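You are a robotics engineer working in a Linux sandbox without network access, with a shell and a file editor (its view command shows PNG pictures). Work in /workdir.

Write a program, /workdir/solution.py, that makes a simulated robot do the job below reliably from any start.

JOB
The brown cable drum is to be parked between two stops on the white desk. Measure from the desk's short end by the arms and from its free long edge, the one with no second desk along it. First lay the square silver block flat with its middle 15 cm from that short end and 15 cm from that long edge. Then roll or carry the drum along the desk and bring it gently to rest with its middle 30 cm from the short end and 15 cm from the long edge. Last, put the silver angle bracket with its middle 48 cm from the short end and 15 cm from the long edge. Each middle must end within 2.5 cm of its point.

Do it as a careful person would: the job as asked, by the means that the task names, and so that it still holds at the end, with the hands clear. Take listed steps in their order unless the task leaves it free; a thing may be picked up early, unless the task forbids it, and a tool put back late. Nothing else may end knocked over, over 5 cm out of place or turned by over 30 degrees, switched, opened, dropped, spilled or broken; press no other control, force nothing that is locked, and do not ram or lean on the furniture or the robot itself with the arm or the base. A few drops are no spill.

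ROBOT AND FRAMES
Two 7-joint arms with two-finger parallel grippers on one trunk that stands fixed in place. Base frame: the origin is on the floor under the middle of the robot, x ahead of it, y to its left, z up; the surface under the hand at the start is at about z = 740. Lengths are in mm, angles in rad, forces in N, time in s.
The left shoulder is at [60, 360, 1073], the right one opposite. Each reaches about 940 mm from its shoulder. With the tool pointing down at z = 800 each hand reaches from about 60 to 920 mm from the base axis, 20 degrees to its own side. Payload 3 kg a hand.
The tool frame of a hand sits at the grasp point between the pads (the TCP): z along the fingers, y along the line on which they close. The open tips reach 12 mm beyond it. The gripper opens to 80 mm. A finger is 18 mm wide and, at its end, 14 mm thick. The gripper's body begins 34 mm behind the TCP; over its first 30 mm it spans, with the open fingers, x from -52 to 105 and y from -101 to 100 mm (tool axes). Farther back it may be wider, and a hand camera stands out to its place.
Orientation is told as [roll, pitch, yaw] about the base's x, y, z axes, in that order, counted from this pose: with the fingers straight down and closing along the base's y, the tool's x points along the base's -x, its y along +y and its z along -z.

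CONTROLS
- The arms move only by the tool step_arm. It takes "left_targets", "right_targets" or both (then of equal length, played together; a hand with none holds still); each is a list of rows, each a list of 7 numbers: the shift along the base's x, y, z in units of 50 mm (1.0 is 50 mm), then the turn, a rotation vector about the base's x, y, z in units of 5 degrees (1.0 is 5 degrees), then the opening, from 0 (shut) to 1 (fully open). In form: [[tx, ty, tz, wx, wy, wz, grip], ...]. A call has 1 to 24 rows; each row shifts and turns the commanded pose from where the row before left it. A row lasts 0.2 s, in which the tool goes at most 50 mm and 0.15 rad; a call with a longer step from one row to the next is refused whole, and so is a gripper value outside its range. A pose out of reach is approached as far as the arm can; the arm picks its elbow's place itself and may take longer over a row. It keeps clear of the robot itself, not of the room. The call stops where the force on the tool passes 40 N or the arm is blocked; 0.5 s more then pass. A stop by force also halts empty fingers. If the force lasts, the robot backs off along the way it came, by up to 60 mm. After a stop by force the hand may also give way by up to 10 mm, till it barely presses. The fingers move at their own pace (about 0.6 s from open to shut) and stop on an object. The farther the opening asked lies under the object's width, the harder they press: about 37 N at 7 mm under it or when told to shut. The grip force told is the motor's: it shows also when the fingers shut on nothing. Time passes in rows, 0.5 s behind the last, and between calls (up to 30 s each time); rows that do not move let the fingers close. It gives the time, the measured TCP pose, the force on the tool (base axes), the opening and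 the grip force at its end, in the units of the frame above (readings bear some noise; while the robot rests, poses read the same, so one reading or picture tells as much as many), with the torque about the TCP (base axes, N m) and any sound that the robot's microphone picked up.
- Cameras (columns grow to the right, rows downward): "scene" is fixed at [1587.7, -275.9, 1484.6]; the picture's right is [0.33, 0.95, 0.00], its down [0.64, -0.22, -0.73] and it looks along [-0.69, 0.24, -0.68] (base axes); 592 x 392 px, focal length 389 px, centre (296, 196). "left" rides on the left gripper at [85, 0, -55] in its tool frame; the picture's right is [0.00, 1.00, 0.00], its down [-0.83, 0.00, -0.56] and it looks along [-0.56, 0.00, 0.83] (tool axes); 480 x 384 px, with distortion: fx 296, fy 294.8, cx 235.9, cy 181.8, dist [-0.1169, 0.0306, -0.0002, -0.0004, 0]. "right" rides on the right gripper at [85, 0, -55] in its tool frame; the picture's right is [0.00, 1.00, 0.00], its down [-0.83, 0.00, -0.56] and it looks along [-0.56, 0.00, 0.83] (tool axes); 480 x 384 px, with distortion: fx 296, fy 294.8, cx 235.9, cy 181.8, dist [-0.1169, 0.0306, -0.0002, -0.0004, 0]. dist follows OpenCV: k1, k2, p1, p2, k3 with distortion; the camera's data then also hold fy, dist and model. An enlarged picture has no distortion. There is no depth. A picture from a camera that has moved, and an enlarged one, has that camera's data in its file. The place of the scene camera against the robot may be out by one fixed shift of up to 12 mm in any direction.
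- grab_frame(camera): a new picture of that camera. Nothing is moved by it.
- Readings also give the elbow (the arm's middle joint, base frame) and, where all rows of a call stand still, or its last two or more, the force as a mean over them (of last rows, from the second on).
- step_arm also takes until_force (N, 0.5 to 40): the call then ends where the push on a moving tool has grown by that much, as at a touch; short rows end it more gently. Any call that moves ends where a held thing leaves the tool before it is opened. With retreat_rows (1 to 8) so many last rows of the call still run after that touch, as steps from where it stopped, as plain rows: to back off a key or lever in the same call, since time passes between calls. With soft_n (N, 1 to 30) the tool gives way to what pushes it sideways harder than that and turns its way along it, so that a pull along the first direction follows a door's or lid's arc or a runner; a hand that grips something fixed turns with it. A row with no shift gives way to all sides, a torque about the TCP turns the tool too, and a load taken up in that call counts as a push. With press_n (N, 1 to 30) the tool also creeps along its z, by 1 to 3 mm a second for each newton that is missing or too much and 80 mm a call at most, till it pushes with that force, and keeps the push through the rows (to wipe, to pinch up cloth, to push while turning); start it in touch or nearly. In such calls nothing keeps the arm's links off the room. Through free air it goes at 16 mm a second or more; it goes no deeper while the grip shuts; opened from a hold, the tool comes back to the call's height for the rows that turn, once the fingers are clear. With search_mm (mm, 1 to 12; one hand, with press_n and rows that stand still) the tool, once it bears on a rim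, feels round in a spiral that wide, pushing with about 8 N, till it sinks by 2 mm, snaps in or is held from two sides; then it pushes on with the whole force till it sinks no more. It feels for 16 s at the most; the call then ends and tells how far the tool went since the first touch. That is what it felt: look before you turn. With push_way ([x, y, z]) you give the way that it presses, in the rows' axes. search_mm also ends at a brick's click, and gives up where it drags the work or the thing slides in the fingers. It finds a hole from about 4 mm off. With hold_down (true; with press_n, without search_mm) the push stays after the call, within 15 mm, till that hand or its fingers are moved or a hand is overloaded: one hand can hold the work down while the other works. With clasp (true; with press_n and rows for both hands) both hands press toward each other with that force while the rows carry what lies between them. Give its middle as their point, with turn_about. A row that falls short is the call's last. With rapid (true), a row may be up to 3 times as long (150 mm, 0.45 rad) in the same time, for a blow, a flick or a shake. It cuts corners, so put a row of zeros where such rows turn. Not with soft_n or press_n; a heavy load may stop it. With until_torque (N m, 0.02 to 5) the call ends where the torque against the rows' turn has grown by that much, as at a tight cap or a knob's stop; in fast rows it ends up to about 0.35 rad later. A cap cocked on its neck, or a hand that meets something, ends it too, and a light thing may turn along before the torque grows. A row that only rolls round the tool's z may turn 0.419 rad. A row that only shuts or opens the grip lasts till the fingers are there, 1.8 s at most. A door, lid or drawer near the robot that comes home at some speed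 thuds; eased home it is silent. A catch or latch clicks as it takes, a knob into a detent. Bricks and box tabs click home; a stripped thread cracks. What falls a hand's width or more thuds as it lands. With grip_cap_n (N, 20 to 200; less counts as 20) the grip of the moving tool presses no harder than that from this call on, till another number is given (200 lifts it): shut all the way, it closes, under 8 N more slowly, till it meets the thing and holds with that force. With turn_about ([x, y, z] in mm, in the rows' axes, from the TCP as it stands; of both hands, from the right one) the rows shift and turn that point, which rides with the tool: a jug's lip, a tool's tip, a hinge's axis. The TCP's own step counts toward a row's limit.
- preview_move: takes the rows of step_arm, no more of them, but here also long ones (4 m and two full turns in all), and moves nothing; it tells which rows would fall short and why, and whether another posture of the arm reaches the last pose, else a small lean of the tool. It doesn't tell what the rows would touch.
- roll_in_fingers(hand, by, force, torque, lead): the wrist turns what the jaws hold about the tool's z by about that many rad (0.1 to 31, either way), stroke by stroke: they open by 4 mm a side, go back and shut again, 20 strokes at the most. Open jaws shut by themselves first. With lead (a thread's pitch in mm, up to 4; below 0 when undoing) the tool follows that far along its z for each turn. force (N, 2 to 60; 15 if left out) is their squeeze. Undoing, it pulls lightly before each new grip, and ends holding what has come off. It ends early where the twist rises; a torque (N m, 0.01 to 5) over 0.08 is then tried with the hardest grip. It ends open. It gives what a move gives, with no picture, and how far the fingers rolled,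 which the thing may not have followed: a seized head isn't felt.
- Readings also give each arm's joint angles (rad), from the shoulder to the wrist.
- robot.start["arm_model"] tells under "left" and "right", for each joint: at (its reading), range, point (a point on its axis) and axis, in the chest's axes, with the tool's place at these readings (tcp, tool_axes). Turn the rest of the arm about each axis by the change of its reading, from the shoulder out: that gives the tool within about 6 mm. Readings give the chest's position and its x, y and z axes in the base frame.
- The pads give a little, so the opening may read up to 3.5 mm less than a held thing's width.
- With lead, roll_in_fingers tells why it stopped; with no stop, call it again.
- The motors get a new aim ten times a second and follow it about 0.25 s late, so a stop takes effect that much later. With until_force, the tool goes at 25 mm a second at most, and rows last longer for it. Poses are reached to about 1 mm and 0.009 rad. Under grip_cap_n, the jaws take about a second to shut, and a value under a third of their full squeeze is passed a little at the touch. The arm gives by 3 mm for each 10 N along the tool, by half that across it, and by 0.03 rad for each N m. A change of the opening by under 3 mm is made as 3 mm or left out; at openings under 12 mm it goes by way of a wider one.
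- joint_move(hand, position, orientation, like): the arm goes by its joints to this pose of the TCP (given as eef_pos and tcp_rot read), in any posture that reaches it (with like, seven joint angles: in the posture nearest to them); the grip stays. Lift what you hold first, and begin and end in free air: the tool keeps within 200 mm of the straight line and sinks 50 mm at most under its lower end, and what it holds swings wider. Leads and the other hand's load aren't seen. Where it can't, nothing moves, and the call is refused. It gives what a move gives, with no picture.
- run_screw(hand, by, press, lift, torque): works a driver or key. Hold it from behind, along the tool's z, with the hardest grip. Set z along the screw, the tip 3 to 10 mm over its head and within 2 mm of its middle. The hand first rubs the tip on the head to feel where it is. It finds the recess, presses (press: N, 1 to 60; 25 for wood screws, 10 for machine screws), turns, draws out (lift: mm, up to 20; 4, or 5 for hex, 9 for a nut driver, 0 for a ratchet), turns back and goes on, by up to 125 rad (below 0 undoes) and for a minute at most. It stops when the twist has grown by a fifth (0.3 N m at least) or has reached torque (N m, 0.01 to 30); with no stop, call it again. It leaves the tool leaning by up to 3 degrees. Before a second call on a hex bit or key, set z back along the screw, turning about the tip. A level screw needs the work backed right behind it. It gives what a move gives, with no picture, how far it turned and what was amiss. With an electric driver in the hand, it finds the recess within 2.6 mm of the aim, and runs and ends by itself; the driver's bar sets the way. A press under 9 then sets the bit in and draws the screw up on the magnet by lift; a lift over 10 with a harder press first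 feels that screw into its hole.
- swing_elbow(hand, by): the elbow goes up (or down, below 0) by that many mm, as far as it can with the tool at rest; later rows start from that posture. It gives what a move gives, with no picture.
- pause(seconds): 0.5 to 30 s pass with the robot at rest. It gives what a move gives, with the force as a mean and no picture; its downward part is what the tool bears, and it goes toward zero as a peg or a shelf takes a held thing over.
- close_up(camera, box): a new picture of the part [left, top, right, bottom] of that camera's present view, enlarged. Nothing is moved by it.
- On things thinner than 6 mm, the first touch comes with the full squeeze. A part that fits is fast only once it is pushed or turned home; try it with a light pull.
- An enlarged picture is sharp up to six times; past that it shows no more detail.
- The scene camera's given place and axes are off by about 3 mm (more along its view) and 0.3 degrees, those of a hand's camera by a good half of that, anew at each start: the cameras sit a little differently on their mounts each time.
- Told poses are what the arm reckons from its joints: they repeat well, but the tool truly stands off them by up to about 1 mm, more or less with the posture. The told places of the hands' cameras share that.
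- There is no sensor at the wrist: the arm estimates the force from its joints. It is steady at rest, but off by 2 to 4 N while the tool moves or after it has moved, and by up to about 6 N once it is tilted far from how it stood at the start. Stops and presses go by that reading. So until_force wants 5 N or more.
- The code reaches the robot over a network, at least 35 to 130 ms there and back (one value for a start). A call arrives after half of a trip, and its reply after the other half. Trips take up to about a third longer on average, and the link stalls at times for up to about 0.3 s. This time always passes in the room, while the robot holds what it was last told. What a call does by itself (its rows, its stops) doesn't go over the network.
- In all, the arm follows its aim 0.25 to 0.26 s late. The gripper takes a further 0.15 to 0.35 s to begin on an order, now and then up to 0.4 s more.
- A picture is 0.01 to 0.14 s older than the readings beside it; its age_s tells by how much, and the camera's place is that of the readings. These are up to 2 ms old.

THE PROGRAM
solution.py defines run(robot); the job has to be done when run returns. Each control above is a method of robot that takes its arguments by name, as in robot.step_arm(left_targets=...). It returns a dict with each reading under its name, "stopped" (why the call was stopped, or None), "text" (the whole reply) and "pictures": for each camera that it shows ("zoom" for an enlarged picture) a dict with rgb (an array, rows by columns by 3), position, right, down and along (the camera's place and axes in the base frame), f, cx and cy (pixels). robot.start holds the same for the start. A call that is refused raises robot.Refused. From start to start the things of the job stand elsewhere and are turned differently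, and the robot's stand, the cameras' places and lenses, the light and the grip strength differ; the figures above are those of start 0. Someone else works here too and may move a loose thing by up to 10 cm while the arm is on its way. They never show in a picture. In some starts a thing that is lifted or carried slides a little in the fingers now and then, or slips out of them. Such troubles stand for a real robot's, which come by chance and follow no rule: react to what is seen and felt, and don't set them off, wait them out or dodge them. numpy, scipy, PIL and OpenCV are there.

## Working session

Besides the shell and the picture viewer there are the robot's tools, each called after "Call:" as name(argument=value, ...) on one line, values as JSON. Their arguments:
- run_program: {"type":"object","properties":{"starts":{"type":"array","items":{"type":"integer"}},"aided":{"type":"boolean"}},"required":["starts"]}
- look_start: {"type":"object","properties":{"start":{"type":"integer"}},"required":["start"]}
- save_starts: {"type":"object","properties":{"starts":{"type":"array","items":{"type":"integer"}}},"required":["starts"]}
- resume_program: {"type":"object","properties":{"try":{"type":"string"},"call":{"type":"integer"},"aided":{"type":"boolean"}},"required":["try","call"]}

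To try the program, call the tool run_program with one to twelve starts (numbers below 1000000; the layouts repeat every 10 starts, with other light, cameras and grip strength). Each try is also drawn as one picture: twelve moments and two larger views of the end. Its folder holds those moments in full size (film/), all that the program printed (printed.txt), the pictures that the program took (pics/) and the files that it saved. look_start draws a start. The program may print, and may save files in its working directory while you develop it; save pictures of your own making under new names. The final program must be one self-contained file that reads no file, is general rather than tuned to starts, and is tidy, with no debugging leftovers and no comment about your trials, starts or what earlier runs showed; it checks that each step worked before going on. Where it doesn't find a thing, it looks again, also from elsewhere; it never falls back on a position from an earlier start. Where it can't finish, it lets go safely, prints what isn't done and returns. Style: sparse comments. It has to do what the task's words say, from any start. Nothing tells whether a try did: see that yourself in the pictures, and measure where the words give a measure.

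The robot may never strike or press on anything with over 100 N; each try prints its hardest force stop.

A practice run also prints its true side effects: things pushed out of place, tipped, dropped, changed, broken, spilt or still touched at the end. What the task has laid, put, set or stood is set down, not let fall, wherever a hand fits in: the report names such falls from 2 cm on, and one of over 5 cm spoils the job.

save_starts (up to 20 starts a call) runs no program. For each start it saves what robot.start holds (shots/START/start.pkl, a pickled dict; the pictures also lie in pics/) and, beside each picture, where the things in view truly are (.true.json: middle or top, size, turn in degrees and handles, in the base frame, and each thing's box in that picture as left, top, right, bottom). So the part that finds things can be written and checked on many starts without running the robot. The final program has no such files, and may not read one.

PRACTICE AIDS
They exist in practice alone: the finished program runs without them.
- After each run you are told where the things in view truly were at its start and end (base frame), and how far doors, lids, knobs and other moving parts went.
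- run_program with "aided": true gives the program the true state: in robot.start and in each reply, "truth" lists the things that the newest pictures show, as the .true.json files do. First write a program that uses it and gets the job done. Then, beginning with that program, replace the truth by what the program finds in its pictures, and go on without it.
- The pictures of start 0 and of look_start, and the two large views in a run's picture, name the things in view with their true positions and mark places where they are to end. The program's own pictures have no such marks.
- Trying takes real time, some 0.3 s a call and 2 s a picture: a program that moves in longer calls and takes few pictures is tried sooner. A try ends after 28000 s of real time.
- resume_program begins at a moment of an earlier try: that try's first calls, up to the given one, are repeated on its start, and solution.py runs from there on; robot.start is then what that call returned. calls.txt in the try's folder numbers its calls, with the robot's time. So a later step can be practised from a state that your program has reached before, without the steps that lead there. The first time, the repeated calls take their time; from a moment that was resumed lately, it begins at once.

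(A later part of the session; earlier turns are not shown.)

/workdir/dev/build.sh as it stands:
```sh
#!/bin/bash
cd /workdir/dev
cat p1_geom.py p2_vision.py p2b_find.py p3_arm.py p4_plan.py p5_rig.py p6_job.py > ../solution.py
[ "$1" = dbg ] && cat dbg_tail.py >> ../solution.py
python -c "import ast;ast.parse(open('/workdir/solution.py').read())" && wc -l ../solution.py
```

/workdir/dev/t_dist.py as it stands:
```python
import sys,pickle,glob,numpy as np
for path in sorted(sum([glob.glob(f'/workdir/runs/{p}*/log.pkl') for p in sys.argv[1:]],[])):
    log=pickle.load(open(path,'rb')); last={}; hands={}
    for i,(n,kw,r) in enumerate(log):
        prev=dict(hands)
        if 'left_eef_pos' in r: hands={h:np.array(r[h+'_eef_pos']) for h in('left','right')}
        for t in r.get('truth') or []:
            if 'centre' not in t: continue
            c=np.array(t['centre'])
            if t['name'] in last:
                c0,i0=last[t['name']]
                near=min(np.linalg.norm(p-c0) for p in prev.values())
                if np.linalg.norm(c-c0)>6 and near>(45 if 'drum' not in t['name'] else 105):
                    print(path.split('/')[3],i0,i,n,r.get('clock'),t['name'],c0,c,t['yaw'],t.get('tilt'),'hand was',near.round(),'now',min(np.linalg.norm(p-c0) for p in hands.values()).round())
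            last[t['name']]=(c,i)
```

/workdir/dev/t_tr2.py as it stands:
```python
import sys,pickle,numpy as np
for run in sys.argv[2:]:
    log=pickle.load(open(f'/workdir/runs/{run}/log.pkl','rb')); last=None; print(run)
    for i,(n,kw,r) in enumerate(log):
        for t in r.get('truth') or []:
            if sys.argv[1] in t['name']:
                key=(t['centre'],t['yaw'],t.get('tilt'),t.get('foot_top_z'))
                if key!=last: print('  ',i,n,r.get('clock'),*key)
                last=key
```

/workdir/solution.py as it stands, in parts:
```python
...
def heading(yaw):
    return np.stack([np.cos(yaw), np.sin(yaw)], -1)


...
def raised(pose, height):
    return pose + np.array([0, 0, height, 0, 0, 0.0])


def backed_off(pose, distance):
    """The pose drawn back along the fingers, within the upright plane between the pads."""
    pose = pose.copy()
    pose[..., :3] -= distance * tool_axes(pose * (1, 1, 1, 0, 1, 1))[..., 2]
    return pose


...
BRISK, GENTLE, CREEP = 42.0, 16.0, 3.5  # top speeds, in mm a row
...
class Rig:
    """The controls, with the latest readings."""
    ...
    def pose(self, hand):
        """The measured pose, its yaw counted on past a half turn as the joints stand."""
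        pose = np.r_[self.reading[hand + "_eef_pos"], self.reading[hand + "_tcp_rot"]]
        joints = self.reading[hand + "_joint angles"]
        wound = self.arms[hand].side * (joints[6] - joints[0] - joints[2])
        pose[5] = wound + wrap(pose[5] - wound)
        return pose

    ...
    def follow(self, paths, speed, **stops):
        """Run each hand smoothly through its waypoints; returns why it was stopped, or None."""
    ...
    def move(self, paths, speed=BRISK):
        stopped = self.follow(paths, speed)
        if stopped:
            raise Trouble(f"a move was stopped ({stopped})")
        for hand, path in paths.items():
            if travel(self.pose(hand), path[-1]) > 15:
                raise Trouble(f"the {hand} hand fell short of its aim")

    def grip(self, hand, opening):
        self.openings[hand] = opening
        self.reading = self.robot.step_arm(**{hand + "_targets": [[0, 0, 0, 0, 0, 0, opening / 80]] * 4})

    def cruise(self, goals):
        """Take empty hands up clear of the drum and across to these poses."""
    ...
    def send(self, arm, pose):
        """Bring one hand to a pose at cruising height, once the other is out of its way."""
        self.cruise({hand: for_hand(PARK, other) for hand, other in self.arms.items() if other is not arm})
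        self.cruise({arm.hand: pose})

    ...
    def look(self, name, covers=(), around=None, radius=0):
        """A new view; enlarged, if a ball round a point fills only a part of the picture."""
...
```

Call:
run_program(starts=[37,39,40,41,42,43,44,45,46,47,48,49], aided=true)

```text
start 37: the program ran to its end; ended at 204 s after 152 calls; force stops 0; side effects: none; picture: runs/009_start37/film.png
truly, at the start (base frame, mm): motor mount block middle [688.0, -245.0, 748.0], turned 67.0 degrees; white desk top [900.0, 0.0, 740.0], turned 90.0 degrees; cable drum middle [779.0, -78.0, 838.0], turned 90.0 degrees; angle bracket middle [743.0, 400.0, 765.0], turned -51.0 degrees
truly, at the end (base frame, mm): motor mount block middle [696.0, -335.0, 748.0], turned 90.0 degrees; white desk top [900.0, 0.0, 740.0], turned 90.0 degrees; cable drum middle [697.0, -176.0, 840.0], turned 90.0 degrees; angle bracket middle [697.0, -4.0, 765.0], turned -90.0 degrees
The block stands 2 mm from its point.
Looking again: the drum has slid down in the fingers.
The drum stands 32 mm from its point.
The drum stands 35 mm from its point.
The drum stands 16 mm from its point.
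The drum stands 12 mm from its point.
The bracket stands 2 mm from its point.
Done.

start 39: the program ran to its end; ended at 247 s after 157 calls; force stops 0; side effects: none; picture: runs/009_start39/film.png
truly, at the start (base frame, mm): motor mount block middle [580.0, -188.0, 748.0], turned -170.0 degrees; white desk top [700.0, -150.0, 740.0], turned 0.0 degrees; cable drum middle [828.0, -380.0, 838.0], turned 0.0 degrees; angle bracket middle [650.0, -109.0, 765.0], turned 64.0 degrees; nylon gear middle [450.0, -338.0, 747.0], turned 0.0 degrees
truly, at the end (base frame, mm): motor mount block middle [364.0, 53.0, 748.0], turned 180.0 degrees; white desk top [700.0, -150.0, 740.0], turned 0.0 degrees; cable drum middle [510.0, 53.0, 840.0], turned -1.0 degrees; angle bracket middle [692.0, 56.0, 765.0], turned 59.0 degrees; nylon gear middle [450.0, -338.0, 747.0], turned 0.0 degrees
truly, parts that move: blue tool box lid turns from 0 (shut) to 100 (open) degrees: -0 at the start, -0 to -0 on the way, -0 at the end
Looking again: a move was stopped (stopped in row 1 (left hand): the held thing left the tool; the commanded pose is now the measured one).
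Looking again: a move was stopped (stopped in row 3 (left hand): the held thing left the tool; the commanded pose is now the measured one).
Looking again: a move was stopped (stopped in row 8 (left hand): the held thing left the tool; the commanded pose is now the measured one).
The block stands 1 mm from its point.
The drum stands 1 mm from its point.
The bracket stands 3 mm from its point.
Done.

start 40: the program ran to its end; ended at 148 s after 101 calls; force stops 0; side effects: none; picture: runs/009_start40/film.png
truly, at the start (base frame, mm): motor mount block middle [622.0, -146.0, 748.0], turned -13.0 degrees; white desk top [900.0, 100.0, 740.0], turned 90.0 degrees; cable drum middle [707.0, 99.0, 838.0], turned 90.0 degrees; angle bracket middle [649.0, 286.0, 765.0], turned 135.0 degrees
truly, at the end (base frame, mm): motor mount block middle [696.0, -234.0, 748.0], turned 0.0 degrees; white desk top [900.0, 100.0, 740.0], turned 90.0 degrees; cable drum middle [695.0, -83.0, 838.0], turned 90.0 degrees; angle bracket middle [694.0, 95.0, 765.0], turned 91.0 degrees
Looking again: a move was stopped (stopped in row 5 (right hand): the held thing left the tool; the commanded pose is now the measured one).
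The block stands 0 mm from its point.
The drum stands 1 mm from its point.
The bracket stands 1 mm from its point.
Done.

start 41: the program ran to its end; ended at 120 s after 75 calls; force stops 0; side effects: none; picture: runs/009_start41/film.png
truly, at the start (base frame, mm): motor mount block middle [693.0, -136.0, 748.0], turned -47.0 degrees; white desk top [900.0, 0.0, 740.0], turned 90.0 degrees; cable drum middle [725.0, 66.0, 838.0], turned 90.0 degrees; angle bracket middle [670.0, 335.0, 765.0], turned -46.0 degrees
truly, at the end (base frame, mm): motor mount block middle [698.0, -334.0, 748.0], turned -90.0 degrees; white desk top [900.0, 0.0, 740.0], turned 90.0 degrees; cable drum middle [694.0, -185.0, 838.0], turned 90.0 degrees; angle bracket middle [693.0, -6.0, 765.0], turned -90.0 degrees
The block stands 2 mm from its point.
The drum stands 2 mm from its point.
The bracket stands 1 mm from its point.
Done.

start 42: the program ran to its end; ended at 133 s after 81 calls; force stops 0; side effects: none; picture: runs/009_start42/film.png
truly, at the start (base frame, mm): motor mount block middle [571.0, 15.0, 748.0], turned 46.0 degrees; white desk top [700.0, -250.0, 740.0], turned 0.0 degrees; cable drum middle [617.0, -363.0, 838.0], turned 0.0 degrees; angle bracket middle [861.0, -183.0, 765.0], turned -62.0 degrees; nylon gear middle [383.0, -300.0, 747.0], turned 0.0 degrees
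truly, at the end (base frame, mm): motor mount block middle [363.0, -45.0, 748.0], turned 90.0 degrees; white desk top [700.0, -250.0, 740.0], turned 0.0 degrees; cable drum middle [516.0, -46.0, 838.0], turned 0.0 degrees; angle bracket middle [689.0, -45.0, 765.0], turned 75.0 degrees; nylon gear middle [383.0, -300.0, 747.0], turned 0.0 degrees
The block stands 1 mm from its point.
The drum stands 2 mm from its point.
The bracket stands 1 mm from its point.
Done.

start 43: the program ran to its end; ended at 128 s after 79 calls; force stops 0; side effects: none; picture: runs/009_start43/film.png
truly, at the start (base frame, mm): motor mount block middle [598.0, 86.0, 748.0], turned 60.0 degrees; white desk top [900.0, 0.0, 740.0], turned 90.0 degrees; cable drum middle [845.0, 146.0, 838.0], turned 90.0 degrees; angle bracket middle [690.0, 242.0, 765.0], turned 159.0 degrees
truly, at the end (base frame, mm): motor mount block middle [697.0, -336.0, 748.0], turned 90.0 degrees; white desk top [900.0, 0.0, 740.0], turned 90.0 degrees; cable drum middle [698.0, -188.0, 838.0], turned 90.0 degrees; angle bracket middle [698.0, -8.0, 765.0], turned 90.0 degrees
The block stands 2 mm from its point.
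The drum stands 1 mm from its point.
The bracket stands 1 mm from its point.
Done.

start 44: the program ran to its end; ended at 159 s after 90 calls; force stops 0; side effects: none; picture: runs/009_start44/film.png
truly, at the start (base frame, mm): motor mount block middle [456.0, -18.0, 748.0], turned -159.0 degrees; white desk top [700.0, -200.0, 740.0], turned 0.0 degrees; cable drum middle [642.0, -28.0, 838.0], turned 0.0 degrees; angle bracket middle [779.0, 115.0, 765.0], turned 62.0 degrees; nylon gear middle [450.0, -185.0, 747.0], turned 0.0 degrees
truly, at the end (base frame, mm): motor mount block middle [368.0, 6.0, 748.0], turned -180.0 degrees; white desk top [700.0, -200.0, 740.0], turned 0.0 degrees; cable drum middle [512.0, 4.0, 840.0], turned 0.0 degrees; angle bracket middle [692.0, 7.0, 765.0], turned 180.0 degrees
The block stands 2 mm from its point.
The drum stands 2 mm from its point.
The bracket stands 1 mm from its point.
Done.

start 45: the program ran to its end; ended at 136 s after 82 calls; force stops 0; side effects: none; picture: runs/009_start45/film.png
truly, at the start (base frame, mm): motor mount block middle [663.0, 18.0, 748.0], turned 129.0 degrees; white desk top [950.0, -50.0, 740.0], turned 90.0 degrees; cable drum middle [748.0, 18.0, 838.0], turned 90.0 degrees; angle bracket middle [698.0, 339.0, 765.0], turned -71.0 degrees
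truly, at the end (base frame, mm): motor mount block middle [743.0, -387.0, 748.0], turned 89.0 degrees; white desk top [950.0, -50.0, 740.0], turned 90.0 degrees; cable drum middle [746.0, -235.0, 838.0], turned 90.0 degrees; angle bracket middle [746.0, -61.0, 765.0], turned -90.0 degrees
The block stands 2 mm from its point.
The drum stands 1 mm from its point.
The bracket stands 5 mm from its point.
Done.

start 46: the program ran to its end; ended at 161 s after 112 calls; force stops 0; side effects: none; picture: runs/009_start46/film.png
truly, at the start (base frame, mm): motor mount block middle [802.0, -78.0, 748.0], turned -56.0 degrees; white desk top [900.0, 0.0, 740.0], turned 90.0 degrees; cable drum middle [853.0, 101.0, 838.0], turned 90.0 degrees; angle bracket middle [747.0, 328.0, 765.0], turned -35.0 degrees
truly, at the end (base frame, mm): motor mount block middle [694.0, -334.0, 748.0], turned -90.0 degrees; white desk top [900.0, 0.0, 740.0], turned 90.0 degrees; cable drum middle [698.0, -181.0, 838.0], turned 89.0 degrees; angle bracket middle [696.0, -2.0, 765.0], turned -90.0 degrees
Looking again: the block is not in the fingers.
The block stands 3 mm from its point.
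The drum stands 3 mm from its point.
The bracket stands 2 mm from its point.
Done.

start 47: the program ran to its end; ended at 112 s after 69 calls; force stops 0; side effects: none; picture: runs/009_start47/film.png
truly, at the start (base frame, mm): motor mount block middle [688.0, -245.0, 748.0], turned 67.0 degrees; white desk top [900.0, 0.0, 740.0], turned 90.0 degrees; cable drum middle [779.0, -78.0, 838.0], turned 90.0 degrees; angle bracket middle [743.0, 400.0, 765.0], turned -51.0 degrees
truly, at the end (base frame, mm): motor mount block middle [694.0, -335.0, 748.0], turned 91.0 degrees; white desk top [900.0, 0.0, 740.0], turned 90.0 degrees; cable drum middle [696.0, -185.0, 840.0], turned 90.0 degrees; angle bracket middle [693.0, -7.0, 765.0], turned -90.0 degrees
The block stands 3 mm from its point.
The drum stands 6 mm from its point.
The bracket stands 1 mm from its point.
Done.

start 48: the program ran to its end; ended at 145 s after 83 calls; force stops 0; side effects: none; picture: runs/009_start48/film.png
truly, at the start (base frame, mm): motor mount block middle [539.0, -56.0, 748.0], turned -100.0 degrees; white desk top [700.0, -200.0, 740.0], turned 0.0 degrees; cable drum middle [750.0, -64.0, 838.0], turned 0.0 degrees; angle bracket middle [756.0, 20.0, 765.0], turned 126.0 degrees; nylon gear middle [360.0, -250.0, 747.0], turned 0.0 degrees
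truly, at the end (base frame, mm): motor mount block middle [368.0, 7.0, 748.0], turned -90.0 degrees; white desk top [700.0, -200.0, 740.0], turned 0.0 degrees; cable drum middle [517.0, 6.0, 838.0], turned 0.0 degrees; angle bracket middle [689.0, 5.0, 765.0], turned 31.0 degrees
The block stands 0 mm from its point.
The drum stands 0 mm from its point.
The bracket stands 0 mm from its point.
Done.

start 49: the program ran to its end; ended at 233 s after 158 calls; force stops 0; side effects: none; picture: runs/009_start49/film.png
truly, at the start (base frame, mm): motor mount block middle [580.0, -188.0, 748.0], turned -170.0 degrees; white desk top [700.0, -150.0, 740.0], turned 0.0 degrees; cable drum middle [828.0, -380.0, 838.0], turned 0.0 degrees; angle bracket middle [650.0, -109.0, 765.0], turned 64.0 degrees; nylon gear middle [450.0, -338.0, 747.0], turned 0.0 degrees
truly, at the end (base frame, mm): motor mount block middle [369.0, 53.0, 748.0], turned -174.0 degrees; white desk top [700.0, -150.0, 740.0], turned 0.0 degrees; cable drum middle [514.0, 53.0, 838.0], turned 0.0 degrees; angle bracket middle [693.0, 51.0, 765.0], turned 63.0 degrees; nylon gear middle [450.0, -338.0, 747.0], turned 0.0 degrees
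Looking again: a move was stopped (stopped in row 3 (left hand): the held thing left the tool; the commanded pose is now the measured one).
Looking again: a move was stopped (stopped in row 16 (left hand): the held thing left the tool; the commanded pose is now the measured one).
Looking again: the drum has slid down in the fingers.
The drum stands 1 mm from its point.
The bracket stands 2 mm from its point.
Done.
```

```bash
cd /workdir/dev && python t_dist.py 009; python t_tr2.py drum 009_start37 009_start49 009_start47 009_start39; awk '/PLAN drum/{p=1} /PLAN bracket/{p=0} p' ../runs/009_start37/notes.txt | sed 's/ q=\[[^]]*\]//' | grep -v 'close_up\|grab\|fit' | cut -c1-125 | sed -n '1,70p'
```

```text
009_start46 30 31 step_arm 38.5 motor mount block [802. -78. 748.] [746. -98. 748.] -53.0 0 hand was 63.0 now 8.0
009_start37
   0 start 0.0 [779.0, -78.0, 838.0] 90.0 0 [740.0, 936.0]
   38 step_arm 55.1 [778.0, -78.0, 838.0] 90.0 0 [740.0, 937.0]
   39 step_arm 57.3 [776.0, -77.0, 839.0] 90.0 1 [740.0, 937.0]
   42 step_arm 61.0 [774.0, -74.0, 840.0] 90.0 2 [739.0, 941.0]
   64 step_arm 87.4 [773.0, -74.0, 839.0] 90.0 2 [738.0, 940.0]
   65 step_arm 88.5 [774.0, -73.0, 864.0] 90.0 1 [764.0, 964.0]
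   67 step_arm 90.8 [736.0, -129.0, 864.0] 90.0 2 [763.0, 965.0]
   68 grab_frame None [735.0, -129.0, 864.0] 90.0 2 [763.0, 965.0]
   69 step_arm 93.0 [697.0, -184.0, 863.0] 90.0 2 [763.0, 964.0]
   70 grab_frame None [696.0, -184.0, 863.0] 90.0 2 [762.0, 964.0]
   71 step_arm 96.2 [697.0, -185.0, 839.0] 90.0 1 [738.0, 939.0]
   72 step_arm 98.0 [697.0, -216.0, 840.0] 90.0 16 [718.0, 962.0]
   83 step_arm 110.2 [696.0, -216.0, 863.0] 91.0 17 [741.0, 985.0]
   84 grab_frame None [696.0, -215.0, 863.0] 91.0 17 [741.0, 985.0]
   85 step_arm 111.7 [696.0, -184.0, 865.0] 91.0 16 [744.0, 987.0]
   87 step_arm 115.2 [697.0, -185.0, 840.0] 91.0 16 [718.0, 961.0]
   88 step_arm 116.9 [697.0, -227.0, 840.0] 90.0 41 [702.0, 978.0]
   89 step_arm 118.7 [697.0, -228.0, 840.0] 90.0 41 [702.0, 978.0]
   103 step_arm 131.5 [696.0, -228.0, 839.0] 91.0 41 [701.0, 978.0]
   104 step_arm 132.6 [695.0, -230.0, 864.0] 90.0 41 [726.0, 1002.0]
   105 grab_frame None [695.0, -230.0, 864.0] 91.0 41 [726.0, 1002.0]
   106 step_arm 134.5 [696.0, -184.0, 865.0] 91.0 41 [727.0, 1003.0]
   108 step_arm 137.9 [696.0, -184.0, 839.0] 91.0 41 [701.0, 978.0]
   109 step_arm 139.7 [697.0, -201.0, 840.0] 91.0 50 [702.0, 978.0]
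   120 step_arm 151.0 [695.0, -201.0, 840.0] 91.0 50 [701.0, 978.0]
   121 step_arm 152.3 [695.0, -201.0, 863.0] 90.0 50 [725.0, 1002.0]
   122 grab_frame None [695.0, -201.0, 864.0] 90.0 50 [726.0, 1002.0]
   123 step_arm 153.5 [697.0, -185.0, 864.0] 90.0 51 [726.0, 1003.0]
   125 step_arm 156.9 [697.0, -185.0, 840.0] 90.0 51 [701.0, 978.0]
   126 step_arm 158.7 [697.0, -176.0, 840.0] 90.0 45 [701.0, 979.0]
009_start49
   0 start 0.0 [828.0, -380.0, 838.0] 0.0 0 [740.0, 936.0]
   76 step_arm 113.9 [828.0, -379.0, 863.0] 0.0 0 [765.0, 962.0]
   78 step_arm 117.8 [730.0, -308.0, 838.0] 0.0 0 [740.0, 936.0]
   80 step_arm 119.7 [730.0, -307.0, 838.0] 0.0 0 [740.0, 937.0]
   81 step_arm 121.4 [730.0, -308.0, 840.0] 0.0 0 [742.0, 938.0]
   104 step_arm 154.3 [729.0, -308.0, 838.0] 0.0 0 [740.0, 937.0]
   105 step_arm 156.2 [730.0, -308.0, 866.0] 0.0 0 [768.0, 964.0]
   107 step_arm 158.8 [657.0, -257.0, 864.0] -1.0 0 [765.0, 963.0]
   109 step_arm 161.5 [584.0, -208.0, 865.0] 0.0 0 [766.0, 963.0]
   111 step_arm 164.1 [513.0, -158.0, 865.0] 0.0 0 [767.0, 964.0]
   112 grab_frame None [512.0, -158.0, 865.0] 0.0 0 [767.0, 963.0]
   113 step_arm 166.9 [513.0, -53.0, 864.0] 0.0 0 [766.0, 962.0]
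   115 step_arm 169.8 [513.0, 53.0, 865.0] 0.0 0 [766.0, 963.0]
   117 step_arm 173.2 [514.0, 53.0, 838.0] 0.0 0 [740.0, 936.0]
009_start47
   0 start 0.0 [779.0, -78.0, 838.0] 90.0 0 [740.0, 936.0]
   38 step_arm 56.5 [777.0, -78.0, 838.0] 90.0 1 [740.0, 937.0]
   39 step_arm 57.8 [777.0, -78.0, 863.0] 90.0 1 [764.0, 962.0]
   41 step_arm 60.1 [737.0, -131.0, 865.0] 90.0 1 [766.0, 964.0]
   43 step_arm 62.4 [694.0, -185.0, 864.0] 90.0 1 [766.0, 962.0]
   44 grab_frame None [694.0, -185.0, 864.0] 90.0 1 [766.0, 963.0]
   45 step_arm 65.8 [695.0, -185.0, 838.0] 90.0 0 [740.0, 937.0]
   46 step_arm 67.6 [696.0, -185.0, 840.0] 90.0 0 [742.0, 938.0]
009_start39
   0 start 0.0 [828.0, -380.0, 838.0] 0.0 0 [740.0, 936.0]
   115 step_arm 176.2 [828.0, -378.0, 838.0] 0.0 0 [740.0, 937.0]
   116 step_arm 177.5 [829.0, -378.0, 862.0] 0.0 1 [763.0, 961.0]
   118 step_arm 181.1 [722.0, -304.0, 863.0] 0.0 1 [764.0, 962.0]
   120 step_arm 184.7 [616.0, -230.0, 861.0] -1.0 1 [763.0, 960.0]
   121 grab_frame None [616.0, -230.0, 862.0] -1.0 1 [763.0, 960.0]
   122 step_arm 188.3 [510.0, -156.0, 863.0] -1.0 1 [764.0, 961.0]
   124 step_arm 191.3 [510.0, -52.0, 862.0] -1.0 1 [764.0, 961.0]
   125 grab_frame None [510.0, -52.0, 862.0] -1.0 1 [763.0, 961.0]
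   126 step_arm 194.2 [510.0, 54.0, 863.0] -1.0 1 [764.0, 961.0]
   128 step_arm 197.7 [510.0, 54.0, 839.0] -1.0 1 [740.0, 937.0]
   129 step_arm 199.5 [510.0, 53.0, 840.0] -1.0 0 [742.0, 938.0]
  PLAN drum right open=80 pick=[776.0, -76.0, 909.0] [0.0, 0.0, 90.0] place=[696.0, -183.0, 909.0] [0.0, 0.0, 90.0] via=[] co
[30] t=45.3 right n=7 [696, -333, 1000] [0, 0, 90] F=[0.8, 0.6, -0.2] w=79.5 g=0.1  stop=None
[31] t=47.9 right n=10 [777, -76, 1001] [0, 0, 90] F=[0.5, -1.0, -0.2] w=79.5 g=0.1  stop=None
[34] t=49.4 right n=2 [777, -76, 964] [0, 0, 90] F=[0.8, -1.1, -0.6] w=79.5 g=0.0  stop=None
[36] t=50.5 right n=2 [776, -74, 964] [0, 0, 90] F=[0.2, -0.6, 0.7] w=79.5 g=0.1  stop=None
[37] t=53.4 right n=6 [777, -75, 908] [0, 0, 90] F=[0.4, -1.0, 0.1] w=79.5 g=0.1 10 stop=None
[38] t=55.1 right n=4 [777, -74, 908] [0, 0, 90] F=[1.5, 0.3, 1.0] w=64.0 g=30.9  stop=None
[39] t=57.3 right n=3 [777, -73, 936] [0, 0, 90] F=[-0.7, 0.3, 2.5] w=63.7 g=30.8  stop=None
>>> Looking again: the drum has slid down in the fingers.
[41] t=59.2 right n=17 [777, -73, 936] [0, 0, 90] F=[-0.7, -0.4, 0.4] w=64.0 g=30.8 6 stop=stopped in row 5 (right hand): the
[42] t=61.0 right n=4 [777, -74, 936] [0, 0, 90] F=[1.3, -0.5, 0.3] w=79.9 g=0.1  stop=None
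[43] t=62.7 right n=6 [777, -74, 991] [0, 0, 90] F=[0.4, -0.8, -1.4] w=79.9 g=0.2  stop=None
[44] t=67.3 left n=20 [430, 300, 1181] [0, 25, 0] F=[-0.1, 2.7, -0.3] w=79.9 g=0.1 | right n=20 [430, -300, 1180] [0, 25, 0] 
[47] t=69.4 left n=7 [600, 250, 1149] [0, 6, 0] F=[0.5, 1.4, -0.7] w=79.9 g=0.1 | right n=7 [600, -249, 1150] [0, 6, 0] F=[0.
  PLAN drum right open=80 pick=[774.0, -72.0, 909.0] [0.0, 0.0, 90.0] place=[696.0, -183.0, 909.0] [0.0, 0.0, 90.0] via=[] co
[56] t=75.8 left n=11 [399, 480, 1151] [0, 0, 0] F=[1.4, 0.1, -1.7] w=79.9 g=0.1  stop=None
[57] t=80.1 right n=19 [774, -72, 1001] [0, 0, 90] F=[-0.2, 0.0, 0.5] w=79.9 g=0.0  stop=None
[60] t=81.7 right n=2 [773, -72, 964] [0, 0, 90] F=[0.5, 0.4, 0.0] w=79.9 g=0.0  stop=None
[62] t=82.8 right n=2 [773, -73, 964] [0, 0, 90] F=[0.4, 0.2, -2.1] w=79.9 g=0.0  stop=None
[63] t=85.6 right n=6 [772, -73, 909] [0, 0, 90] F=[-0.6, -1.6, -1.8] w=79.9 g=0.0 10 stop=None
[64] t=87.4 right n=4 [772, -73, 909] [0, 0, 90] F=[1.9, -1.7, 0.4] w=64.0 g=30.9  stop=None
[65] t=88.5 right n=3 [772, -73, 934] [0, 0, 90] F=[-1.3, -0.2, -5.3] w=64.0 g=31.0  stop=None
[67] t=90.8 right n=7 [734, -128, 934] [0, 0, 90] F=[0.7, -0.9, -5.1] w=64.0 g=31.2  stop=None
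[69] t=93.0 right n=7 [696, -183, 934] [0, 0, 90] F=[0.1, 1.7, -4.7] w=64.0 g=31.1  stop=None
[71] t=96.2 right n=16 [696, -184, 909] [0, 0, 90] F=[-0.3, 0.4, -3.9] w=64.0 g=31.5 6 stop=stopped in row 12 (right hand): t
[72] t=98.0 right n=4 [696, -184, 909] [0, 0, 90] F=[-0.3, 0.7, -0.9] w=79.9 g=0.1  stop=None
[73] t=99.7 right n=6 [696, -183, 964] [0, 0, 90] F=[-0.8, -0.5, -1.4] w=79.9 g=0.0  stop=None
>>> The drum stands 32 mm from its point.
  PLAN drum right open=80 pick=[695.0, -215.0, 909.0] [0.0, 0.0, 90.0] place=[696.0, -183.0, 909.0] [0.0, 0.0, 90.0] via=[] c
[75] t=101.1 right n=2 [696, -184, 1001] [0, 0, 90] F=[1.5, 0.1, -0.1] w=79.9 g=0.1  stop=None
[76] t=102.1 right n=2 [694, -215, 999] [0, 0, 90] F=[0.9, 0.9, -0.3] w=79.9 g=0.1  stop=None
[78] t=103.2 right n=2 [695, -216, 965] [0, 0, 90] F=[1.1, 0.0, -1.7] w=79.9 g=0.1  stop=None
[80] t=104.4 right n=2 [696, -214, 964] [0, 0, 90] F=[1.0, -0.2, -0.8] w=79.9 g=0.1  stop=None
[81] t=107.2 right n=6 [696, -214, 910] [0, 0, 90] F=[-0.8, 1.4, -0.4] w=79.9 g=0.1 10 stop=None
[82] t=109.0 right n=4 [696, -214, 910] [0, 0, 90] F=[1.0, -0.6, -0.2] w=64.0 g=30.7  stop=None
[83] t=110.2 right n=3 [696, -215, 932] [0, 0, 90] F=[0.7, 0.3, -4.5] w=64.0 g=31.2  stop=None
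[85] t=111.7 right n=3 [696, -183, 935] [0, 0, 90] F=[-0.2, 0.1, -5.0] w=64.0 g=30.8  stop=None
[87] t=115.2 right n=17 [696, -184, 909] [0, 0, 90] F=[2.4, 0.2, -2.7] w=64.0 g=31.5 6 stop=stopped in row 13 (right hand): t
[88] t=116.9 right n=4 [696, -184, 909] [0, 0, 90] F=[1.7, 0.4, 0.2] w=79.9 g=0.1  stop=None
[89] t=118.7 right n=6 [696, -184, 964] [0, 0, 90] F=[-1.1, 0.7, 0.3] w=79.9 g=0.0  stop=None
>>> The drum stands 35 mm from its point.
  PLAN drum right open=80 pick=[694.0, -218.0, 909.0] [0.0, 0.0, 89.0] place=[696.0, -183.0, 909.0] [0.0, 0.0, 90.0] via=[] c
[91] t=120.1 right n=2 [696, -183, 1000] [0, 0, 90] F=[-0.1, -1.0, -0.2] w=79.9 g=0.0  stop=None
[92] t=121.1 right n=2 [694, -218, 1000] [0, 0, 89] F=[0.1, 1.1, 0.2] w=79.9 g=0.0  stop=None
[94] t=122.2 right n=2 [693, -218, 964] [0, 0, 89] F=[1.6, -0.9, 1.4] w=79.9 g=0.0  stop=None
  PLAN drum right open=80 pick=[695.0, -227.0, 909.0] [0.0, 0.0, 91.0] place=[696.0, -183.0, 909.0] [0.0, 0.0, 90.0] via=[] c
[96] t=123.6 right n=2 [694, -218, 999] [0, 0, 89] F=[0.0, 0.0, -0.6] w=79.9 g=0.1  stop=None
[97] t=124.6 right n=2 [695, -226, 1000] [0, 0, 91] F=[-0.1, 0.9, 0.2] w=79.9 g=0.0  stop=None
[99] t=125.7 right n=2 [695, -227, 964] [0, 0, 91] F=[-0.3, -0.3, -0.6] w=79.9 g=0.1  stop=None
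[101] t=126.8 right n=2 [695, -228, 964] [0, 0, 90] F=[0.5, 0.0, -1.9] w=79.9 g=0.2  stop=None
[102] t=129.7 right n=6 [695, -226, 909] [0, 0, 90] F=[-0.3, -0.5, 0.0] w=79.9 g=0.0 10 stop=None
[103] t=131.5 right n=4 [695, -226, 909] [0, 0, 90] F=[0.3, -0.8, 0.2] w=64.0 g=30.6  stop=None
[104] t=132.6 right n=3 [695, -228, 933] [0, 0, 90] F=[1.1, -0.6, -4.9] w=64.0 g=30.6  stop=None
[106] t=134.5 right n=5 [696, -182, 934] [0, 0, 90] F=[0.2, -0.5, -5.8] w=64.0 g=31.7  stop=None
[108] t=137.9 right n=17 [696, -182, 909] [0, 0, 90] F=[0.3, -0.6, -1.5] w=64.0 g=31.4 6 stop=stopped in row 13 (right hand):
[109] t=139.7 right n=4 [696, -182, 909] [0, 0, 90] F=[0.3, -0.8, 1.0] w=79.9 g=0.1  stop=None
[110] t=141.4 right n=6 [696, -183, 964] [0, 0, 90] F=[1.2, 1.7, 0.0] w=79.9 g=0.1  stop=None
>>> The drum stands 16 mm from its point.
  PLAN drum right open=80 pick=[695.0, -200.0, 909.0] [0.0, 0.0, 90.0] place=[696.0, -183.0, 909.0] [0.0, 0.0, 90.0] via=[] c
[112] t=142.8 right n=2 [696, -183, 1000] [0, 0, 90] F=[0.4, -0.1, -1.5] w=79.9 g=0.1  stop=None
[113] t=143.8 right n=2 [694, -200, 1000] [0, 0, 90] F=[-1.1, -1.1, -0.6] w=79.9 g=0.0  stop=None
[116] t=145.3 right n=2 [695, -199, 965] [0, 0, 90] F=[-0.3, -1.4, 0.2] w=79.9 g=0.0  stop=None
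[118] t=146.4 right n=2 [695, -199, 963] [0, 0, 90] F=[0.7, -1.0, 0.1] w=79.9 g=0.1  stop=None
[119] t=149.2 right n=6 [694, -198, 909] [0, 0, 90] F=[-1.1, 0.6, 1.0] w=79.9 g=0.1 10 stop=None
[120] t=151.0 right n=4 [694, -198, 909] [0, 0, 90] F=[0.1, 0.7, -0.3] w=64.0 g=31.5  stop=None
[121] t=152.3 right n=3 [694, -198, 934] [0, 0, 90] F=[0.0, 0.8, -4.5] w=64.0 g=30.3  stop=None
[123] t=153.5 right n=2 [696, -183, 934] [0, 0, 90] F=[0.3, -0.6, -4.1] w=64.0 g=31.2  stop=None
[125] t=156.9 right n=17 [697, -183, 910] [0, 0, 90] F=[-0.4, 0.6, -2.8] w=64.0 g=31.0 6 stop=stopped in row 13 (right hand):
[126] t=158.7 right n=4 [697, -184, 910] [0, 0, 90] F=[1.5, -1.2, 0.4] w=79.9 g=0.1  stop=None
[127] t=160.5 right n=6 [696, -184, 965] [0, 0, 90] F=[0.6, -0.3, 0.4] w=79.9 g=0.0  stop=None
```

```bash
cd /workdir/dev && cat > exp_rel.py <<'EOF'


def run(robot):
    rig = Rig(robot); hand = 'right'; arm = rig.arms[hand]; out = []
    def tr():
        t = [t for t in rig.reading['truth'] if t['name'] == 'cable drum'][0]
        return t
    def s(): 
        t = tr(); return f"{t['centre']} {t['tilt']}"
    rig.reading = robot.pause(seconds=0.5)
    t = tr(); home = np.array(t['centre'][:2]); yaw = np.radians(t['yaw'])
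    rig.send(arm, np.r_[home, 1000, 0, 0, yaw])
    rng = np.random.default_rng(int(rig.pose('left')[0]))
    for k in range(24):
        mode = 'ABCD'[k % 4]
        t = tr(); yaw = np.radians(t['yaw'])
        pick = np.r_[t['centre'][:2], 909, 0, 0, yaw]
        rig.move({hand: [raised(pick, 55)]}); rig.move({hand: [pick]}, GENTLE); rig.grip(hand, 0)
        rig.follow({hand: [raised(pick, 25)]}, GENTLE)
        a = rng.uniform(-0.15, 0.15)
        place = np.r_[home - 71 * np.sin(a) * heading(yaw) * -1, 838 + 71 * np.cos(a), 0, a, yaw]
        rig.follow({hand: [raised(place, 25)]}, GENTLE)
        if mode == 'D':
            rig.follow({hand: [raised(place, 3.5)]}, CREEP)
        else:
            rig.follow({hand: [raised(place, -12)]}, CREEP, until_force=6)
        if mode == 'C':
            rig.follow({hand: [raised(rig.pose(hand), -3)]}, CREEP)
        line = f"{k} {mode} a={np.degrees(a):.0f} F={rig.reading[hand + '_wrist_force']} hand={rig.pose(hand)[:3].round(1).tolist()} {s()} ->"
        if mode == 'B':
            rig.grip(hand, 67); line += ' ' + s()
        rig.openings[hand] = 80
        rig.reading = robot.step_arm(right_targets=[[0, 0, 0, 0, 0, 0, 1]]); line += ' | ' + s()
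        for _ in range(2):
            rig.reading = robot.pause(seconds=0.5); line += ' | ' + s()
        out.append(line)
        rig.move({hand: [backed_off(rig.pose(hand), 55)]})
    open('notes.txt', 'w').write('\n'.join(out) + '\n')
EOF
./build.sh && cat exp_rel.py >> ../solution.py
```

```text
1221 ../solution.py
```

Call:
run_program(starts=[41,42], aided=true)

```text
start 41: the program crashed; ended at 24 s after 14 calls; force stops 0; side effects: none; picture: runs/010_start41/film.png
truly, at the start (base frame, mm): motor mount block middle [693.0, -136.0, 748.0], turned -47.0 degrees; white desk top [900.0, 0.0, 740.0], turned 90.0 degrees; cable drum middle [725.0, 66.0, 838.0], turned 90.0 degrees; angle bracket middle [670.0, 335.0, 765.0], turned -46.0 degrees
truly, at the end (base frame, mm): motor mount block middle [693.0, -136.0, 748.0], turned -47.0 degrees; white desk top [900.0, 0.0, 740.0], turned 90.0 degrees; cable drum middle [726.0, 107.0, 840.0], turned 90.0 degrees; angle bracket middle [670.0, 335.0, 765.0], turned -46.0 degrees; nylon gear middle [950.0, -190.0, 747.0], turned 90.0 degrees
Traceback (most recent call last):
  File "solution.py", line 1239, in run
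    rig.move({hand: [raised(pick, 55)]}); rig.move({hand: [pick]}, GENTLE); rig.grip(hand, 0)
    ~~~~~~~~^^^^^^^^^^^^^^^^^^^^^^^^^^^^
  File "solution.py", line 845, in move
    raise Trouble(f"the {hand} hand fell short of its aim")
<run_path>.Trouble: the right hand fell short of its aim

start 42: the program ran to its end; ended at 373 s after 255 calls; force stops 0; side effects: none; picture: runs/010_start42/film.png
truly, at the start (base frame, mm): motor mount block middle [571.0, 15.0, 748.0], turned 46.0 degrees; white desk top [700.0, -250.0, 740.0], turned 0.0 degrees; cable drum middle [617.0, -363.0, 838.0], turned 0.0 degrees; angle bracket middle [861.0, -183.0, 765.0], turned -62.0 degrees; nylon gear middle [383.0, -300.0, 747.0], turned 0.0 degrees
truly, at the end (base frame, mm): motor mount block middle [571.0, 15.0, 748.0], turned 46.0 degrees; white desk top [700.0, -250.0, 740.0], turned 0.0 degrees; cable drum middle [583.0, -361.0, 840.0], turned -2.0 degrees; angle bracket middle [861.0, -183.0, 765.0], turned -62.0 degrees; nylon gear middle [383.0, -300.0, 747.0], turned 0.0 degrees
```

```bash
cd /workdir && sed 's/\.0\([],]\)/\1/g' runs/010_start4[12]/notes.txt
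```

```text
0 A a=-5 F=[0.6, -0.9, -5.1] hand=[610.7, -363, 909.7] [617, -363, 840] 5 -> | [647, -363, 840] 12 | [660, -363, 840] 19 | [660, -363, 840] 19
1 B a=2 F=[0.8, 0.2, -3.9] hand=[619.6, -362.8, 909.4] [618, -362, 839] 21 -> [622, -361, 839] 24 | [594, -361, 840] 8 | [591, -361, 840] 6 | [591, -361, 840] 6
2 C a=8 F=[-0.2, 3.1, 2.4] hand=[627.8, -363.4, 908.1] [617, -363, 840] 14 -> | [646, -363, 840] 31 | [641, -363, 840] 28 | [641, -363, 840] 28
3 D a=-2 F=[1.1, -0.3, -5.4] hand=[614.7, -363.4, 912.4] [618, -363, 843] 26 -> | [590, -363, 840] 10 | [581, -363, 840] 5 | [581, -363, 840] 5
4 A a=-3 F=[1.2, -0.3, -5.5] hand=[613.8, -363, 908.5] [618, -363, 839] 2 -> | [596, -362, 840] 11 | [593, -362, 840] 13 | [593, -362, 840] 13
5 B a=-6 F=[0.3, 0.6, -4.3] hand=[609.9, -362.7, 908.5] [618, -363, 839] 19 -> [614, -363, 840] 22 | [614, -363, 840] 22 | [614, -363, 840] 22 | [614, -363, 840] 22
6 C a=-1 F=[0.8, 1, 1.4] hand=[615.4, -362.4, 908.2] [616, -362, 838] 23 -> | [617, -362, 838] 22 | [617, -362, 838] 22 | [617, -362, 838] 22
7 D a=-2 F=[1.5, -1.1, -5.7] hand=[614.1, -363, 912.7] [617, -364, 842] 25 -> | [640, -363, 840] 13 | [641, -363, 840] 12 | [641, -363, 840] 12
8 A a=6 F=[2.9, 0, -4.3] hand=[625.1, -362.8, 908.1] [618, -363, 840] 6 -> | [645, -363, 840] 10 | [604, -362, 840] 14 | [593, -362, 840] 20
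9 B a=1 F=[0.6, -0.2, -4.1] hand=[619, -362.8, 909.6] [617, -362, 839] 19 -> [614, -361, 839] 21 | [593, -361, 840] 33 | [592, -361, 840] 33 | [592, -361, 840] 33
10 C a=-2 F=[0.8, 0, 1.1] hand=[614.7, -362.1, 909.4] [617, -362, 840] 35 -> | [610, -362, 840] 39 | [610, -362, 840] 39 | [610, -362, 840] 39
11 D a=-8 F=[1.3, -0.5, -6.6] hand=[607.4, -363, 911.2] [617, -362, 842] 47 -> | [652, -362, 840] 26 | [672, -362, 840] 15 | [672, -362, 840] 15
12 A a=-8 F=[-0.6, -0.8, -4.6] hand=[606.6, -363.2, 906.7] [615, -364, 838] 23 -> | [613, -364, 840] 24 | [613, -364, 840] 24 | [613, -364, 840] 24
13 B a=-8 F=[1.3, -0.3, -5.5] hand=[607.2, -362.7, 909.3] [618, -363, 840] 33 -> [642, -363, 840] 19 | [664, -364, 840] 6 | [664, -364, 840] 6 | [664, -364, 840] 6
14 C a=-7 F=[0.8, 0.1, 0.3] hand=[608.9, -362.4, 909.1] [617, -363, 840] 13 -> | [593, -362, 840] 26 | [565, -361, 840] 42 | [565, -361, 840] 42
15 D a=-3 F=[0.4, -0.2, -5.7] hand=[613.3, -362.9, 913.5] [617, -363, 844] 46 -> | [638, -364, 840] 34 | [639, -364, 840] 34 | [639, -364, 840] 34
16 A a=8 F=[1.4, -0.4, -2.9] hand=[627.1, -363, 906.8] [616, -363, 839] 25 -> | [635, -363, 840] 14 | [592, -362, 840] 39 | [588, -362, 840] 41
17 B a=-6 F=[0.9, -0.8, -5.5] hand=[609, -362.6, 908] [617, -363, 839] 48 -> [622, -362, 838] 45 | [622, -362, 838] 45 | [622, -362, 838] 45 | [622, -362, 838] 45
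18 C a=-8 F=[1.3, -1.8, 2.6] hand=[607.6, -362.6, 910.2] [617, -363, 840] 54 -> | [620, -363, 840] 52 | [620, -363, 840] 52 | [620, -363, 840] 52
19 D a=8 F=[0.7, -0.9, -7.3] hand=[626.8, -363.2, 911.3] [618, -363, 844] 45 -> | [619, -363, 840] 44 | [619, -363, 840] 44 | [619, -363, 840] 44
20 A a=-7 F=[-0.5, 0.2, -5] hand=[608.9, -362.2, 909.5] [618, -362, 840] 50 -> | [641, -362, 840] 37 | [643, -362, 840] 36 | [643, -362, 840] 36
21 B a=8 F=[1.3, -1.4, -4.8] hand=[626.6, -363.6, 907.4] [616, -363, 839] 28 -> [628, -364, 840] 21 | [628, -364, 840] 21 | [628, -364, 840] 21 | [628, -364, 840] 21
22 C a=-5 F=[0.6, 0.4, 0] hand=[611.8, -361.9, 908.8] [617, -362, 839] 26 -> | [639, -363, 840] 14 | [639, -363, 840] 14 | [639, -363, 840] 14
23 D a=-6 F=[0.7, -1.1, -8] hand=[609.7, -362, 911.5] [617, -362, 843] 20 -> | [588, -361, 840] 37 | [583, -361, 840] 40 | [583, -361, 840] 40
```

```bash
cd /workdir/dev && cat > exp_rel.py <<'EOF'


def run(robot):
    import pickle
    rig = Rig(robot); hand = 'right'; arm = rig.arms[hand]; out = []; log = []
    def tr(r=None):
        return [t for t in (r or rig.reading)['truth'] if t['name'] == 'cable drum'][0]
    def s(r=None):
        t = tr(r); return f"{np.subtract(t['centre'], [*home, 838]) @ np.r_[heading(yaw), 0]:.0f},{t['centre'][2] - 838:.0f},{t['tilt']}"
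    rig.reading = robot.pause(seconds=0.5)
    t = tr(); home = np.array(t['centre'][:2]); yaw = np.radians(t['yaw'])
    rig.send(arm, np.r_[home, 1000, 0, 0, yaw])
    if abs(yaw) < 0.1:
        rig.cruise({'left': np.r_[home + (0, 420), 1100, 0, 0, -1.57]})
    else:
        rig.cruise({'left': np.r_[home + (-280, 380), 1120, 0, 0, -1.0]})
    rng = np.random.default_rng(int(rig.pose('left')[0]))
    for k in range(12):
        t = tr(); yaw = np.radians(t['yaw'])
        pick = np.r_[t['centre'][:2], 909, 0, 0, yaw]
        rig.move({hand: [raised(pick, 55)]}); rig.move({hand: [pick]}, GENTLE); rig.grip(hand, 0)
        rig.follow({hand: [raised(pick, 25)]}, GENTLE)
        a = rng.uniform(-0.15, 0.15)
        place = np.r_[home + 71 * np.sin(a) * heading(yaw), 838 + 71 * np.cos(a), 0, a, yaw]
        rig.follow({hand: [raised(place, 25)]}, GENTLE)
        rig.follow({hand: [raised(place, -12)]}, CREEP, until_force=6)
        line = f"{k} a={np.degrees(a):.0f} {s()} ->"
        rig.openings[hand] = 80
        rig.reading = robot.step_arm(right_targets=[[0, 0, 0.005, 0, 0, 0, 1]]); line += f" t={rig.reading['clock']} " + s()
        for _ in range(16):
            r = robot.preview_move(right_targets=[[0, 0, 0, 0, 0, 0, 1]]); line += ' | ' + s(r)
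        rig.reading = robot.pause(seconds=0.5); line += f" t={rig.reading['clock']} " + s()
        out.append(line)
        rig.move({hand: [backed_off(rig.pose(hand), 80)]})
        c = np.array(tr()['centre'])
        for cam in ('scene', 'left'):
            v = rig.look(cam, (), c, 125); v._fields = {}
            log.append((cam, {k: getattr(v, k) for k in ('eye', 'axes', 'focal', 'centre', 'k1', 'k2', 'size', 'free')}, v.rgb.astype(np.uint8), tr()))
        open('notes.txt', 'w').write('\n'.join(out) + '\n')
        pickle.dump(log, open('spin.pkl', 'wb'))
EOF
./build.sh && cat exp_rel.py >> ../solution.py
```

```text
1221 ../solution.py
```

Call:
run_program(starts=[42,47,44], aided=true)

```text
start 42: the program ran to its end; ended at 189 s after 328 calls; force stops 0; side effects: none; picture: runs/011_start42/film.png
truly, at the start (base frame, mm): motor mount block middle [571.0, 15.0, 748.0], turned 46.0 degrees; white desk top [700.0, -250.0, 740.0], turned 0.0 degrees; cable drum middle [617.0, -363.0, 838.0], turned 0.0 degrees; angle bracket middle [861.0, -183.0, 765.0], turned -62.0 degrees; nylon gear middle [383.0, -300.0, 747.0], turned 0.0 degrees
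truly, at the end (base frame, mm): motor mount block middle [571.0, 15.0, 748.0], turned 46.0 degrees; white desk top [700.0, -250.0, 740.0], turned 0.0 degrees; cable drum middle [596.0, -364.0, 840.0], turned -1.0 degrees; angle bracket middle [861.0, -183.0, 765.0], turned -62.0 degrees; nylon gear middle [383.0, -300.0, 747.0], turned 0.0 degrees

start 47: the program ran to its end; ended at 209 s after 328 calls; force stops 0; side effects: none; picture: runs/011_start47/film.png
truly, at the start (base frame, mm): motor mount block middle [688.0, -245.0, 748.0], turned 67.0 degrees; white desk top [900.0, 0.0, 740.0], turned 90.0 degrees; cable drum middle [779.0, -78.0, 838.0], turned 90.0 degrees; angle bracket middle [743.0, 400.0, 765.0], turned -51.0 degrees
truly, at the end (base frame, mm): motor mount block middle [688.0, -245.0, 748.0], turned 67.0 degrees; white desk top [900.0, 0.0, 740.0], turned 90.0 degrees; cable drum middle [777.0, -50.0, 840.0], turned 90.0 degrees; angle bracket middle [743.0, 400.0, 765.0], turned -51.0 degrees; nylon gear middle [950.0, -162.0, 747.0], turned 90.0 degrees

start 44: the program ran to its end; ended at 216 s after 329 calls; force stops 0; side effects: none; picture: runs/011_start44/film.png
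truly, at the start (base frame, mm): motor mount block middle [456.0, -18.0, 748.0], turned -159.0 degrees; white desk top [700.0, -200.0, 740.0], turned 0.0 degrees; cable drum middle [642.0, -28.0, 838.0], turned 0.0 degrees; angle bracket middle [779.0, 115.0, 765.0], turned 62.0 degrees; nylon gear middle [450.0, -185.0, 747.0], turned 0.0 degrees
truly, at the end (base frame, mm): motor mount block middle [456.0, -18.0, 748.0], turned -159.0 degrees; white desk top [700.0, -200.0, 740.0], turned 0.0 degrees; cable drum middle [602.0, -27.0, 840.0], turned 0.0 degrees; angle bracket middle [779.0, 115.0, 765.0], turned 62.0 degrees; nylon gear middle [450.0, -185.0, 747.0], turned 0.0 degrees
```

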